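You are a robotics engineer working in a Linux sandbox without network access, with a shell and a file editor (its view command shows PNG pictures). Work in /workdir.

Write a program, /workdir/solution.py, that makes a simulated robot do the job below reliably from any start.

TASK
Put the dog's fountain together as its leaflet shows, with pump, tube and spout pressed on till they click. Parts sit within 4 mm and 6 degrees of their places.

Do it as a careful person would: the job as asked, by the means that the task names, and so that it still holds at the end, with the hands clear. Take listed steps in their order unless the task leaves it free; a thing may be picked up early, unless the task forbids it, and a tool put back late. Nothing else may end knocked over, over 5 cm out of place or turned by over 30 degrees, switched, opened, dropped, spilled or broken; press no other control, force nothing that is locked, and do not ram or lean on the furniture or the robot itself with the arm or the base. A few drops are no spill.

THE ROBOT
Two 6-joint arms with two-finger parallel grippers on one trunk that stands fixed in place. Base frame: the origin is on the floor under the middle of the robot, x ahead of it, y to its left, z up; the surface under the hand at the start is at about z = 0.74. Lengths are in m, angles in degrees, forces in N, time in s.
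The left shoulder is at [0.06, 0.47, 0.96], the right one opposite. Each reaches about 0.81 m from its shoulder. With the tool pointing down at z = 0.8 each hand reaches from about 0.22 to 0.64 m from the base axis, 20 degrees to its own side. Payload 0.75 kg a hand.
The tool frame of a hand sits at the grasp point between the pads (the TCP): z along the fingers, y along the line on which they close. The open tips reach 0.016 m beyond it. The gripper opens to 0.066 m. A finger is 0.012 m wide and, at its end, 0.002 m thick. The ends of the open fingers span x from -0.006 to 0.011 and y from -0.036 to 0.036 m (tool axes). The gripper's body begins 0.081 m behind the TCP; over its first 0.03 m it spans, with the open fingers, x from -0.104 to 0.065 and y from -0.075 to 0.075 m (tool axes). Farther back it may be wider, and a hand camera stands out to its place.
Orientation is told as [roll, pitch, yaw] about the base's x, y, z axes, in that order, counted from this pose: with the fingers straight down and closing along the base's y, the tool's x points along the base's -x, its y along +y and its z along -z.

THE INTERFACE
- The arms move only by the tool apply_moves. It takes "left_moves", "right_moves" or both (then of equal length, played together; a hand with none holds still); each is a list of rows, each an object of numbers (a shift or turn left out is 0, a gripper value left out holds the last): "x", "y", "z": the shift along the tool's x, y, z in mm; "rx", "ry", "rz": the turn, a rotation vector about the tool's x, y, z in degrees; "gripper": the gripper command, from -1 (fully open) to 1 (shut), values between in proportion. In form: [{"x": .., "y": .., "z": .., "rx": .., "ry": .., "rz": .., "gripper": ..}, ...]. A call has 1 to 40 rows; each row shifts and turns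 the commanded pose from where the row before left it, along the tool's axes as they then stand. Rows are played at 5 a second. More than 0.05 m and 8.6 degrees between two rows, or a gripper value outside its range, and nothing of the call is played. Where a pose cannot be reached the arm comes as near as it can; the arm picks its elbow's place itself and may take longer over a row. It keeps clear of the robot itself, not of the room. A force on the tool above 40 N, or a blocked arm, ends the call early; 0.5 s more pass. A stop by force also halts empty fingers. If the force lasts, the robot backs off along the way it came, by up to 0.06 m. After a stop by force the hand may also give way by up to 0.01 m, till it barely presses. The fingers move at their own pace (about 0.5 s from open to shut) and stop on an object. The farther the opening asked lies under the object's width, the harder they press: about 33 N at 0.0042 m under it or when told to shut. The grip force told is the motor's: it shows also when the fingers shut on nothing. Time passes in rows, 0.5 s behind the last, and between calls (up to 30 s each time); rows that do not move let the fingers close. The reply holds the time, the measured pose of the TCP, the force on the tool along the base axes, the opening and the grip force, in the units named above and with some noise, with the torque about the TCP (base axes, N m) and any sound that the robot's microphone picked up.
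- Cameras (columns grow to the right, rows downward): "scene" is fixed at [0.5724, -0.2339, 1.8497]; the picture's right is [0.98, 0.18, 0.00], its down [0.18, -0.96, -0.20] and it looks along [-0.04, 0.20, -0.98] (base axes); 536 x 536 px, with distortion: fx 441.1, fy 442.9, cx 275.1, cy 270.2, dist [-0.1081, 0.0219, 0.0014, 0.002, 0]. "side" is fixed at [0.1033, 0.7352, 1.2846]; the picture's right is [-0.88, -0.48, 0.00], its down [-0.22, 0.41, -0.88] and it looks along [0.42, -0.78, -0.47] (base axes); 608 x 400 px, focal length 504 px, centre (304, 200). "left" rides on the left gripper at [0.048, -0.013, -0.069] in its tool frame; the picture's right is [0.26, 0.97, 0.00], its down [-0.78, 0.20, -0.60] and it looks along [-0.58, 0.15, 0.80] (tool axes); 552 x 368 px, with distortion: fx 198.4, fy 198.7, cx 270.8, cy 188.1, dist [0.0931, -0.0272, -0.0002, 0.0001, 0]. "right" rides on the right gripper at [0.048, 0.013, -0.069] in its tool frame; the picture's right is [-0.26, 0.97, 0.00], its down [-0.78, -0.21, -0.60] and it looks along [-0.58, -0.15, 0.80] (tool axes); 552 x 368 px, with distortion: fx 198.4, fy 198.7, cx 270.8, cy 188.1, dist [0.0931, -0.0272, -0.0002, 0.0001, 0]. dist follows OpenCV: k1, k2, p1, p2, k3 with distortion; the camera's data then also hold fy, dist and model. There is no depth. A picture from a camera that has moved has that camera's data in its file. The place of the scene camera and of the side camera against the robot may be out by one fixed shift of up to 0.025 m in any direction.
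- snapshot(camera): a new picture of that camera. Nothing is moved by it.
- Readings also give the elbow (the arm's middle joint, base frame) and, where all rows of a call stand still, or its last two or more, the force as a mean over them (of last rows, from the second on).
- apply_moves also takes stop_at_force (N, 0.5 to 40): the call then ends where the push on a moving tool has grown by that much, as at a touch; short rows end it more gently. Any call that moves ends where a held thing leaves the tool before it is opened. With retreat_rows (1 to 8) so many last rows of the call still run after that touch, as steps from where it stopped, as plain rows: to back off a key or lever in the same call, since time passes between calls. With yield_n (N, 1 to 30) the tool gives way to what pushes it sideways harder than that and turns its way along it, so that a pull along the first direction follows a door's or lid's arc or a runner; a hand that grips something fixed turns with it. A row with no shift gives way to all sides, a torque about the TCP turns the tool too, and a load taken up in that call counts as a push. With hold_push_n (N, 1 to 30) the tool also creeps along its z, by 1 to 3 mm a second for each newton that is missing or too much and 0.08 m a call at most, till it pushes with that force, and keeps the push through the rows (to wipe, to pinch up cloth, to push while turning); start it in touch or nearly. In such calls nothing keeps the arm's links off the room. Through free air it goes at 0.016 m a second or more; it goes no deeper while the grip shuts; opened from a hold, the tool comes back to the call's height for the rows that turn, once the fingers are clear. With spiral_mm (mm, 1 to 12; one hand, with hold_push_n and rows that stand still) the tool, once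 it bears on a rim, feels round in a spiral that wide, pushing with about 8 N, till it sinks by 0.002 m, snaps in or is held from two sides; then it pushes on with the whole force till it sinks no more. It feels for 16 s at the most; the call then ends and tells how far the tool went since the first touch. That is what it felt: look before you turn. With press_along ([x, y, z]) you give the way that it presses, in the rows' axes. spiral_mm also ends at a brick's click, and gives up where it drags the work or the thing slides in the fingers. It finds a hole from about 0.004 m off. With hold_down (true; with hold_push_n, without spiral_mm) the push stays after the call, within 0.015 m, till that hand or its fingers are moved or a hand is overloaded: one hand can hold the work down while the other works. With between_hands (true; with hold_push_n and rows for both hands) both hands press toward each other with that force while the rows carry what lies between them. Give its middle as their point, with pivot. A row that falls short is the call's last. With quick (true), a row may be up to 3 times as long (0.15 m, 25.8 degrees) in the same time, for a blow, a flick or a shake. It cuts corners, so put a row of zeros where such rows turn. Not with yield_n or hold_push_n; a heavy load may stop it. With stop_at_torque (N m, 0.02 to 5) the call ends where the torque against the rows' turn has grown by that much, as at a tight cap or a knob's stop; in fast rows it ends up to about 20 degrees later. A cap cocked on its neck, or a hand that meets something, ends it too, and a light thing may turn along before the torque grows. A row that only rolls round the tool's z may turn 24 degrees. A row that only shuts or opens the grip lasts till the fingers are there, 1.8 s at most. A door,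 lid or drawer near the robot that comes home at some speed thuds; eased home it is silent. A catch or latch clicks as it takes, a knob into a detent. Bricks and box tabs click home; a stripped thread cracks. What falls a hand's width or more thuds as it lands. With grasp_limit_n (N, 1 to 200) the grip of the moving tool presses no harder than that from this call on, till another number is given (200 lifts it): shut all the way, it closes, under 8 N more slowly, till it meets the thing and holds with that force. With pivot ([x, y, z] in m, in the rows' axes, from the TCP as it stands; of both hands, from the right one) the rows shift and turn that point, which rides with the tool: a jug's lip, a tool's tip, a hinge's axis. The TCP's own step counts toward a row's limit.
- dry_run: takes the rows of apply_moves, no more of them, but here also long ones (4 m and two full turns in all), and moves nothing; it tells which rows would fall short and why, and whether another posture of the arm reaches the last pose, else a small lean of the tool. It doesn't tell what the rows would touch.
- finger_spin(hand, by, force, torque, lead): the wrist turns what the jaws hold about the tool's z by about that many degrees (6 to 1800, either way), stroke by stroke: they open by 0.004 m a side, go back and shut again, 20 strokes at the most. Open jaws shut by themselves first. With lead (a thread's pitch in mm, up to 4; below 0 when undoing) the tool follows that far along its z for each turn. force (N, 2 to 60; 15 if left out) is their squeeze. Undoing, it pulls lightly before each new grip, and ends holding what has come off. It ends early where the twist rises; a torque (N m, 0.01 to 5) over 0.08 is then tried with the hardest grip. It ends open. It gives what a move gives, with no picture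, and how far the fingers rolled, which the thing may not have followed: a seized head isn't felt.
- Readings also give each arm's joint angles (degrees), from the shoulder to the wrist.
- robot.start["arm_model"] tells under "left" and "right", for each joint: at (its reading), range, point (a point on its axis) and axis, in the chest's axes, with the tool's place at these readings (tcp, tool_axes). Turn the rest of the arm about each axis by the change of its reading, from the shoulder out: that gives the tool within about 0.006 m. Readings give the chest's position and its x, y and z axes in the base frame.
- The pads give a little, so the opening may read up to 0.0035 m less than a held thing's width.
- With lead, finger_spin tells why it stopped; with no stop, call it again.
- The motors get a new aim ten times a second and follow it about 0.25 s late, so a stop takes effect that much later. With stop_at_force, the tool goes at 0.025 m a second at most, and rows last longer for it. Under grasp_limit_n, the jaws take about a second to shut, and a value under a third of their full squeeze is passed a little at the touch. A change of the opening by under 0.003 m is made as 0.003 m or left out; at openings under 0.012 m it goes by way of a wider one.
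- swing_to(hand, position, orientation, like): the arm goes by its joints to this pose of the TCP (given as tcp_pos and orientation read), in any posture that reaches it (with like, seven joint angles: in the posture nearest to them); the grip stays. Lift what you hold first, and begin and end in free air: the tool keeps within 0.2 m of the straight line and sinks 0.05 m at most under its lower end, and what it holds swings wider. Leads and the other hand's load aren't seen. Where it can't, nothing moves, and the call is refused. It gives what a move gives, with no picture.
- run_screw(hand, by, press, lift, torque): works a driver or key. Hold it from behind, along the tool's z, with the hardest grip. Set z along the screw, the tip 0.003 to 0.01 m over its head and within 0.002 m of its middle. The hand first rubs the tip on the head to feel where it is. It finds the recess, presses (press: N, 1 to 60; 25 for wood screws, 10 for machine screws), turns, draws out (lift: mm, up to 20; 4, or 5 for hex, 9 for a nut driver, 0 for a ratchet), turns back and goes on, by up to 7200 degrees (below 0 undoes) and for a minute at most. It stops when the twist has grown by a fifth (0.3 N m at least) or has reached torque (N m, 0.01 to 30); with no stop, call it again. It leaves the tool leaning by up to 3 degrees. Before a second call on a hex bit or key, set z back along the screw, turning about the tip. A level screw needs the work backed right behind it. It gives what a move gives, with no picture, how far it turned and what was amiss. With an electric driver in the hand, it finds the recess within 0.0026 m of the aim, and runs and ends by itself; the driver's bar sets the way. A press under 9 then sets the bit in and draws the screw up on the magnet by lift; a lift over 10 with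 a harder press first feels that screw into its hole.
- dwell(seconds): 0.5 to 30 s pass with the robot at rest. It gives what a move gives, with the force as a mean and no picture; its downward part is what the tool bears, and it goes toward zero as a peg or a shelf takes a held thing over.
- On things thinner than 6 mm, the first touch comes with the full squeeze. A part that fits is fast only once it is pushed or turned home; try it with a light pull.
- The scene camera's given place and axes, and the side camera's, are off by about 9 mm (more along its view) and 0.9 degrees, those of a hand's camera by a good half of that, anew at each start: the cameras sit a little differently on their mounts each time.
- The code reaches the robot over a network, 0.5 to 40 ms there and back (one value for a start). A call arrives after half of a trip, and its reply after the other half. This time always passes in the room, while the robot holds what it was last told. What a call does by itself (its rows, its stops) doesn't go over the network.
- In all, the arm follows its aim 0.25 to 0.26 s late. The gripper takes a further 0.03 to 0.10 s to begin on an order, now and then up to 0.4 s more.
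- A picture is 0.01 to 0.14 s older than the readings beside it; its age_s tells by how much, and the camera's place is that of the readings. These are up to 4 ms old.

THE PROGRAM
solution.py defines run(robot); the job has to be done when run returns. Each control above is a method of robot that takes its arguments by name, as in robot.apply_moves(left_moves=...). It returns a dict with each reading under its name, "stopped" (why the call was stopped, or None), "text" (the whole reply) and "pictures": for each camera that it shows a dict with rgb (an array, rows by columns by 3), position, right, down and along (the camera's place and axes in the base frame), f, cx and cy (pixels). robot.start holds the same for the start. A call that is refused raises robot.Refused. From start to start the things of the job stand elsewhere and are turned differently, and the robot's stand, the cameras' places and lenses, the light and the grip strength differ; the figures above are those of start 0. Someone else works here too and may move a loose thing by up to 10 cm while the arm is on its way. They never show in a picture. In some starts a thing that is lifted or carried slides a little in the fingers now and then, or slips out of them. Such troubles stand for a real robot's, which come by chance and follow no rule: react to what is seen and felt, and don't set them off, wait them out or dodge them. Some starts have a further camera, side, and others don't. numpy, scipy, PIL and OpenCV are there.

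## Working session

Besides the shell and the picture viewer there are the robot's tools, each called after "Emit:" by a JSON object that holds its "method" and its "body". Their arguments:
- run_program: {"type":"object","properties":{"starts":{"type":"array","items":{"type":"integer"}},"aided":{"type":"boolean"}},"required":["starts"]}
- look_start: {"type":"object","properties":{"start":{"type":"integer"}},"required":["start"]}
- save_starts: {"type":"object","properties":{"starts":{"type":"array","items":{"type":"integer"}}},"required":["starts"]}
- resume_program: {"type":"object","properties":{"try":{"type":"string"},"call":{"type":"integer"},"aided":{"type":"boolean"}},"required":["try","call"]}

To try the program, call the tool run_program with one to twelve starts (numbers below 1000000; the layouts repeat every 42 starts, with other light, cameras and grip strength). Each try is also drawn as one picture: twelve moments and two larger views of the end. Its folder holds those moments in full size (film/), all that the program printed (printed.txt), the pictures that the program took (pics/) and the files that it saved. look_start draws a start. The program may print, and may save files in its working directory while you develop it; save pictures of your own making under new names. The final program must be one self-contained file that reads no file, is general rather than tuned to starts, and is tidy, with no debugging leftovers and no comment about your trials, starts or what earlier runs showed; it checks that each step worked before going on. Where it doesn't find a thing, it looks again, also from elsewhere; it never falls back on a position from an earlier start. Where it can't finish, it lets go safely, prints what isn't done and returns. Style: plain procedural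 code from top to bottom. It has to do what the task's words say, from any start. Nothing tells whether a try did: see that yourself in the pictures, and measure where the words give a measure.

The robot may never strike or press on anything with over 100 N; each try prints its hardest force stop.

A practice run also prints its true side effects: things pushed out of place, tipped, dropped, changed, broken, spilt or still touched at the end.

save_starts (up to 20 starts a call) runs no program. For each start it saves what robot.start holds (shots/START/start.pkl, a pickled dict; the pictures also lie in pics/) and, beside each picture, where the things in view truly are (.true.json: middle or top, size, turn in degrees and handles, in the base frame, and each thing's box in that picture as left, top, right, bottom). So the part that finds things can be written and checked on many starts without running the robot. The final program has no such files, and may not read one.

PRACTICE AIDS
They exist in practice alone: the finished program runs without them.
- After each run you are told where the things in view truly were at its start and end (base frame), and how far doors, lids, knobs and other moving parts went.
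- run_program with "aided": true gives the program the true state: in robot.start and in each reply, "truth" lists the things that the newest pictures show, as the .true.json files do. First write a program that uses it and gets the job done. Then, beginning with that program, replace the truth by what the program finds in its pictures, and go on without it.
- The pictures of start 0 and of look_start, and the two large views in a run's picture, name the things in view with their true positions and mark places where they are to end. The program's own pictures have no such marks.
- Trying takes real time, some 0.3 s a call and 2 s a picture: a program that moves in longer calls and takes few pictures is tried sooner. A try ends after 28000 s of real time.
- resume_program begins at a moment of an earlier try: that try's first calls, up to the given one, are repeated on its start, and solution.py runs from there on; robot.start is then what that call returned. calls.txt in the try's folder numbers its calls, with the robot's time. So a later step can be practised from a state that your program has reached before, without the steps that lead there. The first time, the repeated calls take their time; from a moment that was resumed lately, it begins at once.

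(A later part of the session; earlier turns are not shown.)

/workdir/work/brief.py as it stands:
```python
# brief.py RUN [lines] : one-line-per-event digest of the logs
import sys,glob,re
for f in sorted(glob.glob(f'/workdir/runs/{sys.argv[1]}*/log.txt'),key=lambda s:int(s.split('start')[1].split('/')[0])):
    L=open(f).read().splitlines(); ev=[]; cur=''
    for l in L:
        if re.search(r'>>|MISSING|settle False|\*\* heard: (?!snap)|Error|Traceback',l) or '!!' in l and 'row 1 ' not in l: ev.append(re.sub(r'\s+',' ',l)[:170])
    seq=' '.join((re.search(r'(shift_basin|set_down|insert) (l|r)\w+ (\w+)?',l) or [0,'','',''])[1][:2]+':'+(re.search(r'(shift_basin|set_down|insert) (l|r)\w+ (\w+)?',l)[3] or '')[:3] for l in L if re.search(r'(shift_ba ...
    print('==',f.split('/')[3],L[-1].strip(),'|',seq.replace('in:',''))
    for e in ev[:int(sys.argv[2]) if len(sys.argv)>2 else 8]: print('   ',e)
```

Emit:
{"method": "run_program", "body": {"starts": [17,18,20,21,23,24,25,26], "aided": true}}

```text
start 17: the program ran to its end; ended at 828 s after 535 calls; force stops 0; side effects: none; picture: runs/038_start17/film.png
truly, at the start (base frame, m): fountain basin middle [0.555, -0.079, 0.787], turned 106.0 degrees; foam ring middle [0.286, -0.272, 0.761], turned 51.0 degrees; filter tray middle [0.552, 0.192, 0.762], turned 43.0 degrees; carbon filter middle [0.326, 0.25, 0.757], turned -111.0 degrees; carbon filter middle [0.376, 0.136, 0.757], turned -53.0 degrees; drinking plate middle [0.536, -0.398, 0.762], turned -159.0 degrees; water pump middle [0.356, 0.007, 0.77], turned -179.0 degrees; riser tube middle [0.325, -0.199, 0.788], turned -90.0 degrees; spout cap middle [0.268, -0.391, 0.763], turned -50.0 degrees; beige work board middle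 [0.425, -0.114, 0.749], turned -90.0 degrees
truly, at the end (base frame, m): fountain basin middle [0.532, -0.125, 0.787], turned 103.0 degrees; foam ring middle [0.533, -0.125, 0.772], turned 60.0 degrees; filter tray middle [0.552, 0.192, 0.762], turned 43.0 degrees; carbon filter middle [0.326, 0.25, 0.757], turned -111.0 degrees; carbon filter middle [0.376, 0.136, 0.757], turned -53.0 degrees; drinking plate middle [0.536, -0.398, 0.762], turned -159.0 degrees; water pump middle [0.532, -0.125, 0.776], turned 163.0 degrees; riser tube middle [0.532, -0.125, 0.825], turned -29.0 degrees; spout cap middle [0.268, -0.391, 0.763], turned -50.0 degrees; folded blue shorts middle [0.412, 0.595, 0.764], turned -89.0 degrees; folded grey shorts middle [0.404, 0.592, 0.748], turned -91.0 degrees
Trouble: the pump does not go in.
Trouble: the ring is not where it was.
Trouble: the right arm stopped in row 2 (right hand): the held thing left the tool; the commanded pose is now the measured one.
Trouble: there is no way to bring the tube to its seat.
Trouble: there is no way to bring the tube to its seat.
Trouble: the fingers did not get hold of the tube.
Trouble: the tube is not where it was.
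Trouble: the tube is not where it was.
Trouble: the tube is not where it was.
Trouble: the tube is not where it was.
Trouble: the tube is not where it was.
Trouble: the tube is not where it was.
Not fitted: tube, tray, first filter, second filter, plate, cap.

start 18: the program ran to its end; ended at 642 s after 535 calls; force stops 0; side effects: none; picture: runs/038_start18/film.png
truly, at the start (base frame, m): fountain basin middle [0.533, -0.016, 0.787], turned -84.0 degrees; foam ring middle [0.34, -0.065, 0.761], turned 25.0 degrees; filter tray middle [0.56, 0.281, 0.762], turned 142.0 degrees; carbon filter middle [0.35, 0.337, 0.757], turned -106.0 degrees; carbon filter middle [0.359, 0.152, 0.757], turned -175.0 degrees; drinking plate middle [0.588, -0.309, 0.762], turned 10.0 degrees; water pump middle [0.405, 0.234, 0.77], turned -5.0 degrees; riser tube middle [0.389, -0.146, 0.788], turned -88.0 degrees; spout cap middle [0.353, -0.349, 0.763], turned 116.0 degrees; beige work board middle [0.487, -0.058, 0.749], turned -88.0 degrees
truly, at the end (base frame, m): fountain basin middle [0.427, 0.012, 0.787], turned -71.0 degrees; foam ring middle [0.426, 0.011, 0.772], turned 14.0 degrees; filter tray middle [0.427, 0.011, 0.808], turned 108.0 degrees; carbon filter middle [0.411, 0.064, 0.807], turned -117.0 degrees; carbon filter middle [0.445, -0.043, 0.807], turned 175.0 degrees; drinking plate middle [0.428, 0.012, 0.83], turned 109.0 degrees; water pump middle [0.427, 0.012, 0.776], turned -36.0 degrees; riser tube middle [0.427, 0.012, 0.824], turned -78.0 degrees; spout cap middle [0.427, 0.012, 0.864], turned 138.0 degrees; folded blue shorts middle [0.462, 0.695, 0.764], turned -89.0 degrees; folded grey shorts middle [0.454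, 0.692, 0.748], turned -91.0 degrees
Trouble: the cap is not where it was.
The fountain is put together.

start 20: the program ran to its end; ended at 628 s after 507 calls; force stops 0; side effects: none; picture: runs/038_start20/film.png
truly, at the start (base frame, m): fountain basin middle [0.584, 0.078, 0.787], turned 15.0 degrees; foam ring middle [0.346, 0.027, 0.761], turned -101.0 degrees; filter tray middle [0.568, 0.369, 0.762], turned -87.0 degrees; carbon filter middle [0.421, 0.362, 0.757], turned 92.0 degrees; carbon filter middle [0.402, 0.248, 0.757], turned 138.0 degrees; drinking plate middle [0.601, -0.318, 0.762], turned -166.0 degrees; water pump middle [0.421, 0.147, 0.77], turned -13.0 degrees; riser tube middle [0.406, -0.073, 0.788], turned -93.0 degrees; spout cap middle [0.34, -0.267, 0.763], turned 120.0 degrees; beige work board middle [0.51, 0.008, 0.749], turned -93.0 degrees
truly, at the end (base frame, m): fountain basin middle [0.403, 0.022, 0.787], turned 3.0 degrees; foam ring middle [0.403, 0.021, 0.772], turned -31.0 degrees; filter tray middle [0.404, 0.021, 0.808], turned -177.0 degrees; carbon filter middle [0.348, 0.017, 0.807], turned 65.0 degrees; carbon filter middle [0.459, 0.024, 0.807], turned 136.0 degrees; drinking plate middle [0.403, 0.022, 0.83], turned -177.0 degrees; water pump middle [0.403, 0.022, 0.776], turned -29.0 degrees; riser tube middle [0.403, 0.022, 0.824], turned -52.0 degrees; spout cap middle [0.403, 0.022, 0.864], turned 133.0 degrees; folded blue shorts middle [0.462, 0.745, 0.764], turned -89.0 degrees; folded grey shorts middle [0.454, 0.742, 0.748], turned -91.0 degrees
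Trouble: the second filter is not where it was.
The fountain is put together.

start 21: the program ran to its end; ended at 597 s after 501 calls; force stops 0; side effects: none; picture: runs/038_start21/film.png
truly, at the start (base frame, m): fountain basin middle [0.59, -0.081, 0.787], turned -69.0 degrees; foam ring middle [0.341, -0.078, 0.761], turned -137.0 degrees; filter tray middle [0.56, 0.305, 0.762], turned -99.0 degrees; carbon filter middle [0.597, 0.153, 0.757], turned -84.0 degrees; carbon filter middle [0.504, 0.11, 0.757], turned -67.0 degrees; drinking plate middle [0.576, -0.383, 0.762], turned -25.0 degrees; water pump middle [0.422, 0.046, 0.77], turned 122.0 degrees; riser tube middle [0.388, -0.147, 0.788], turned -93.0 degrees; spout cap middle [0.338, -0.254, 0.763], turned -174.0 degrees; beige work board middle [0.493, -0.067, 0.749], turned -93.0 degrees
truly, at the end (base frame, m): fountain basin middle [0.382, 0.032, 0.787], turned -58.0 degrees; foam ring middle [0.381, 0.031, 0.772], turned -144.0 degrees; filter tray middle [0.382, 0.031, 0.808], turned -58.0 degrees; carbon filter middle [0.411, -0.016, 0.807], turned -93.0 degrees; carbon filter middle [0.353, 0.079, 0.807], turned -82.0 degrees; drinking plate middle [0.382, 0.032, 0.83], turned -58.0 degrees; water pump middle [0.382, 0.032, 0.776], turned 89.0 degrees; riser tube middle [0.382, 0.032, 0.824], turned -93.0 degrees; spout cap middle [0.382, 0.032, 0.864], turned -151.0 degrees; folded blue shorts middle [0.462, 0.645, 0.764], turned -89.0 degrees; folded grey shorts middle [0.454, 0.642, 0.748], turned -91.0 degrees
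Trouble: the left arm stopped in row 5 (left hand): the held thing left the tool; the commanded pose is now the measured one.
The fountain is put together.

start 23: the program ran to its end; ended at 738 s after 646 calls; force stops 0; side effects: none; picture: runs/038_start23/film.png
truly, at the start (base frame, m): fountain basin middle [0.608, 0.043, 0.787], turned -100.0 degrees; foam ring middle [0.364, 0.077, 0.761], turned -10.0 degrees; filter tray middle [0.584, 0.279, 0.762], turned 20.0 degrees; carbon filter middle [0.373, 0.405, 0.757], turned 96.0 degrees; carbon filter middle [0.391, 0.252, 0.757], turned 74.0 degrees; drinking plate middle [0.486, -0.225, 0.762], turned 51.0 degrees; water pump middle [0.358, 0.162, 0.77], turned -1.0 degrees; riser tube middle [0.365, -0.053, 0.788], turned -89.0 degrees; spout cap middle [0.316, -0.21, 0.763], turned -45.0 degrees; beige work board middle [0.464, 0.033, 0.749], turned -89.0 degrees
truly, at the end (base frame, m): fountain basin middle [0.439, 0.075, 0.787], turned -73.0 degrees; foam ring middle [0.44, 0.075, 0.772], turned 30.0 degrees; filter tray middle [0.439, 0.075, 0.808], turned -72.0 degrees; carbon filter middle [0.422, 0.127, 0.807], turned 43.0 degrees; carbon filter middle [0.457, 0.021, 0.807], turned 32.0 degrees; drinking plate middle [0.439, 0.076, 0.83], turned 107.0 degrees; water pump middle [0.439, 0.075, 0.776], turned 25.0 degrees; riser tube middle [0.439, 0.075, 0.824], turned -46.0 degrees; spout cap middle [0.439, 0.075, 0.864], turned 72.0 degrees; folded blue shorts middle [0.462, 0.745, 0.764], turned -89.0 degrees; folded grey shorts middle [0.454, 0.742, 0.748], turned -91.0 degrees
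The fountain is put together.

start 24: the program ran to its end; ended at 703 s after 569 calls; force stops 0; side effects: none; picture: runs/038_start24/film.png
truly, at the start (base frame, m): fountain basin middle [0.526, 0.001, 0.787], turned -92.0 degrees; foam ring middle [0.312, -0.136, 0.761], turned 180.0 degrees; filter tray middle [0.619, 0.269, 0.762], turned -106.0 degrees; carbon filter middle [0.409, 0.29, 0.757], turned -78.0 degrees; carbon filter middle [0.403, 0.192, 0.757], turned -62.0 degrees; drinking plate middle [0.575, -0.316, 0.762], turned -41.0 degrees; water pump middle [0.406, 0.106, 0.77], turned 153.0 degrees; riser tube middle [0.378, -0.078, 0.788], turned -92.0 degrees; spout cap middle [0.408, -0.208, 0.763], turned -179.0 degrees; beige work board middle [0.481, 0.003, 0.749], turned -92.0 degrees
truly, at the end (base frame, m): fountain basin middle [0.397, 0.027, 0.787], turned -46.0 degrees; foam ring middle [0.396, 0.028, 0.772], turned -164.0 degrees; filter tray middle [0.397, 0.027, 0.808], turned 134.0 degrees; carbon filter middle [0.358, 0.066, 0.807], turned -102.0 degrees; carbon filter middle [0.436, -0.014, 0.807], turned -47.0 degrees; drinking plate middle [0.398, 0.028, 0.83], turned -46.0 degrees; water pump middle [0.397, 0.027, 0.776], turned -138.0 degrees; riser tube middle [0.397, 0.027, 0.824], turned -21.0 degrees; spout cap middle [0.397, 0.027, 0.864], turned -163.0 degrees; folded blue shorts middle [0.462, 0.745, 0.764], turned -89.0 degrees; folded grey shorts middle [0.454, 0.742, 0.748], turned -91.0 degrees
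Trouble: the right arm stopped in row 7 (right hand): the held thing left the tool; the commanded pose is now the measured one.
The fountain is put together.

start 25: the program ran to its end; ended at 726 s after 593 calls; force stops 0; side effects: none; picture: runs/038_start25/film.png
truly, at the start (base frame, m): fountain basin middle [0.604, -0.083, 0.787], turned 172.0 degrees; foam ring middle [0.379, -0.078, 0.761], turned -100.0 degrees; filter tray middle [0.569, 0.296, 0.762], turned -147.0 degrees; carbon filter middle [0.378, 0.347, 0.757], turned -15.0 degrees; carbon filter middle [0.523, 0.083, 0.757], turned -136.0 degrees; drinking plate middle [0.581, -0.364, 0.762], turned 154.0 degrees; water pump middle [0.407, 0.111, 0.77], turned -82.0 degrees; riser tube middle [0.377, -0.14, 0.788], turned -88.0 degrees; spout cap middle [0.354, -0.327, 0.763], turned -178.0 degrees; beige work board middle [0.474, -0.051, 0.749], turned -88.0 degrees
truly, at the end (base frame, m): fountain basin middle [0.366, 0.032, 0.787], turned 136.0 degrees; foam ring middle [0.366, 0.031, 0.772], turned 172.0 degrees; filter tray middle [0.366, 0.032, 0.808], turned 135.0 degrees; carbon filter middle [0.406, -0.009, 0.807], turned -50.0 degrees; carbon filter middle [0.326, 0.072, 0.807], turned -162.0 degrees; drinking plate middle [0.366, 0.033, 0.83], turned 136.0 degrees; water pump middle [0.366, 0.032, 0.776], turned -138.0 degrees; riser tube middle [0.366, 0.032, 0.824], turned -139.0 degrees; spout cap middle [0.366, 0.032, 0.864], turned -143.0 degrees; folded blue shorts middle [0.462, 0.695, 0.764], turned -89.0 degrees; folded grey shorts middle [0.454, 0.692, 0.748], turned -91.0 degrees
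Trouble: the pump does not click.
The fountain is put together.

start 26: the program ran to its end; ended at 726 s after 613 calls; force stops 0; side effects: none; picture: runs/038_start26/film.png
truly, at the start (base frame, m): fountain basin middle [0.547, -0.051, 0.787], turned 1.0 degrees; foam ring middle [0.391, 0.027, 0.761], turned 75.0 degrees; filter tray middle [0.567, 0.271, 0.762], turned -27.0 degrees; carbon filter middle [0.385, 0.318, 0.757], turned -68.0 degrees; carbon filter middle [0.494, 0.125, 0.757], turned -95.0 degrees; drinking plate middle [0.588, -0.293, 0.762], turned -43.0 degrees; water pump middle [0.411, 0.111, 0.77], turned -34.0 degrees; riser tube middle [0.382, -0.117, 0.788], turned -90.0 degrees; spout cap middle [0.346, -0.182, 0.763], turned -59.0 degrees; beige work board middle [0.483, -0.033, 0.749], turned -90.0 degrees
truly, at the end (base frame, m): fountain basin middle [0.37, -0.004, 0.787], turned 3.0 degrees; foam ring middle [0.37, -0.004, 0.772], turned 18.0 degrees; filter tray middle [0.37, -0.004, 0.808], turned 2.0 degrees; carbon filter middle [0.314, -0.007, 0.807], turned -85.0 degrees; carbon filter middle [0.425, -0.001, 0.807], turned -51.0 degrees; drinking plate middle [0.37, -0.004, 0.83], turned 3.0 degrees; water pump middle [0.37, -0.004, 0.776], turned 2.0 degrees; riser tube middle [0.37, -0.004, 0.824], turned -89.0 degrees; spout cap middle [0.37, -0.004, 0.864], turned -45.0 degrees; folded blue shorts middle [0.462, 0.695, 0.764], turned -89.0 degrees; folded grey shorts middle [0.454, 0.692, 0.748], turned -91.0 degrees
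The fountain is put together.
```

```bash
cd /workdir/work; python3 brief.py 038 8
```

```text
== 038_start17 535 end t=828 real=1007 cpu=217 | sh: pum se:pum pum rin tub
     170 settle False [-1.6 -1.1 -2. ] yaw 0.0 ang 0.6 T[0. 0.] z12 t1
     207 >> Trouble: the pump does not go in.
     278 look #39 r MISSING pl ba tr tu
     278 >> Trouble: the ring is not where it was.
     301 !! stopped in row 5 (right hand): the held thing left the tool; the comma w 0.066 0.0499 t=349.3 T[ 323. -307. 780.] t1
     375 !! stopped in row 2 (right hand): the held thing left the tool; the comma w 0.066 0.0 t=427.4 T[ 0.8 -5.3] z37 t8
     375 >> Trouble: the right arm stopped in row 2 (right hand): the held thing left the tool; the commanded pose is now the measured one.
     390 look #58 l MISSING tr ba se T[0. 0.] z37 t0
== 038_start18 535 end t=642 real=728 cpu=49 | sh: se:pum pum rin tub sh: tra fir sec pla cap
     238 settle False [0.9 1.3 0.7] yaw -0.1 ang 0.3 T[-0.9 1.1] z52 t0
     480 look #76 r MISSING 
     480 >> Trouble: the cap is not where it was.
     535 >> The fountain is put together.
== 038_start20 507 end t=628 real=721 cpu=43 | sh: pum rin tub sh: tra fir sec pla cap
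     45 look #12 r MISSING pl ca ba tube:0.48/29/14[18. 14.6 -6.1]
     348 look #59 l MISSING T[-55.2 -2.1] z50 t0
     348 >> Trouble: the second filter is not where it was.
     393 settle False [ 0.5 -0.5 -1.1] yaw -0.1 ang 0.4 T[-55.2 -2.1] z50 t0 T[57. -2.] z57 t1
     507 >> The fountain is put together.
== 038_start21 501 end t=597 real=685 cpu=45 | sh: pum rin tub sh: tra fir sec pla cap
     252 !! stopped in row 5 (left hand): the held thing left the tool; the comman w 0.0 0.0353 t=315.1 T[560. 306. 762.] t0
     252 >> Trouble: the left arm stopped in row 5 (left hand): the held thing left the tool; the commanded pose is now the measured one.
     435 settle False [0.7 0.7 0.4] yaw 0.0 ang 1.1 T[0.5 0.8] z116 t1 y0
     501 >> The fountain is put together.
== 038_start23 646 end t=738 real=876 cpu=53 | sh: pum rin tub sh: tra fir sec pla cap
     109 settle False [ 0.1 -0.5 -0.7] yaw -0.3 ang 0.6 T[0. 0.] z14 t1
     177 look_for_wedge >> wedge 21 T[2.2 2.9] z10 t23
     280 look #41 l MISSING basi:0.87/39/51[42.9 4.4 0.5] basi:0.87/39/64[42.9 4.4 0.5] se fi T[439. 75. 787.] t0
     417 settle False [-1. 0.7 1.1] yaw -0.1 ang 0.7 T[-54.7 -1.1] z50 t0 T[55.4 -0.2] z59 t1
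     513 settle False [0.9 2.2 2.9] yaw 0.0 ang 1.7 T[-3.2 3.1] z118 t2
     532 settle False [1.3 2.3 3.7] yaw -0.1 ang 3.0 T[-3.5 2.1] z118 t4
     554 settle False [0.2 1.4 3.8] yaw 0.0 ang 2.0 T[-1.6 1.5] z118 t4
     615 settle False [0.8 1.3 2.3] yaw 0.2 ang 1.4 T[-4.5 2.4] z117 t2
== 038_start24 569 end t=703 real=790 cpu=53 | sh: se:pum pum rin tub sh: sh: tra fir sec pla cap
     281 look #46 r MISSING basi:0.65/12/19[12.3 16.6 -1.2] ri tu T[442. -8. 787.] t0
     467 !! stopped in row 7 (right hand): the held thing left the tool; the comma w 0.066 0.0 t=583.5 T[ 572. -316. 762.] t0
     467 ** heard: thud
     467 >> Trouble: the right arm stopped in row 7 (right hand): the held thing left the tool; the commanded pose is now the measured one.
     569 >> The fountain is put together.
== 038_start25 593 end t=726 real=877 cpu=66 | sh: pum se:pum pum rin tub sh: sh: tra fir sec pla cap
     106 >> Trouble: the pump does not click.
     124 look #21 r MISSING ba pump:0.64/50/34[ -2.5 -4.2 -41.5] pump:0.64/50/34[ -2.5 -4.2 -41.5] ri tr se T[344. 6. 770.] t0
     131 look #23 l MISSING ba tr pump:0.73/58/34[ -2.3 -3.5 -42.6] pump:0.73/58/34[ -2.3 -3.5 -42.6] pl ri fi tu T[344. 6. 770.] t0
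     134 look #24 l MISSING ba tr pump:0.72/58/36[ -2.1 -3.3 -43.3] pump:0.72/58/36[ -2.1 -3.3 -43.3] ri fi ca tu T[344. 6. 770.] t0
     187 settle False [0.7 0.5 0.8] yaw -0.1 ang 0.5 T[-1. -2.] z16 t1
     238 !! stopped in row 3 (right hand): the held thing left the tool; the comma w 0.066 0.0546 t=323.3 T[0. 0.] z10 t4
     593 >> The fountain is put together.
== 038_start26 613 end t=726 real=851 cpu=47 | sh: pum rin tub sh: sh: sh: tra fir sec pla cap
     150 settle False [0.4 0.7 1.1] yaw 0.2 ang 0.2 T[-1. 0.3] z42 t2
     153 !! stopped in row 2 (right hand): the held thing left the tool; the comma w 0.0661 0.0499 t=212.7 T[-1. 0.3] z36 t2
     171 look_for_wedge >> wedge 14 T[-0.7 1.2] z16 t14
     237 settle False [ 0.2 1. -1. ] yaw -0.1 ang 0.4 T[0. 0.] z50 t1
     277 look #41 r MISSING basi:0.60/10/5[ 7.2 27.1 0. ] ri fi T[485. -45. 787.] t0
     381 settle False [ 1.9 -2.5 4.6] yaw 0.3 ang 1.3 T[ 0.9 -3. ] z120 t1 y0
     552 settle False [-0.2 -1. -2. ] yaw -0.1 ang 0.1 T[-0. -1.] z114 t0 y0
     613 >> The fountain is put together.
```

```bash
cd /workdir; ls work work/src; wc -l work/src/*.py
```

```text
work:
__pycache__
a.png
b.png
basin.pkl
brief.py
cal_007_start10.pkl
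cal_007_start11.pkl
calfit.py
d23.py
dbg.py
dev.py
e.py
ed.py
exp.py
fit.py
full_exp.py
geo.py
held.py
hook_ring.py
hook_ring2.py
lib.py
list.txt
m0.png
m12.png
m18.png
m24.png
m6.png
mont.py
o1.txt
o2.txt
plate.pkl
plot.py
poses1.pkl
relerr.py
rep.py
sheet.py
show.py
src
src_030
src_032
stats.py
t.py
tboot.py
tfall.py
tfind.py
tlost.py
tplan.py
tray.pkl
twedge.py

work/src:
p0_head.py
p1_arm.py
p2_shapes.py
p3_vision.py
p4_estimate.py
p5_find.py
p6_travel.py
p7_plan.py
p8_look.py
p9_act.py
  123 work/src/p0_head.py
  260 work/src/p1_arm.py
  169 work/src/p2_shapes.py
  147 work/src/p3_vision.py
  172 work/src/p4_estimate.py
  154 work/src/p5_find.py
   62 work/src/p6_travel.py
  275 work/src/p7_plan.py
  173 work/src/p8_look.py
  324 work/src/p9_act.py
 1859 total
```

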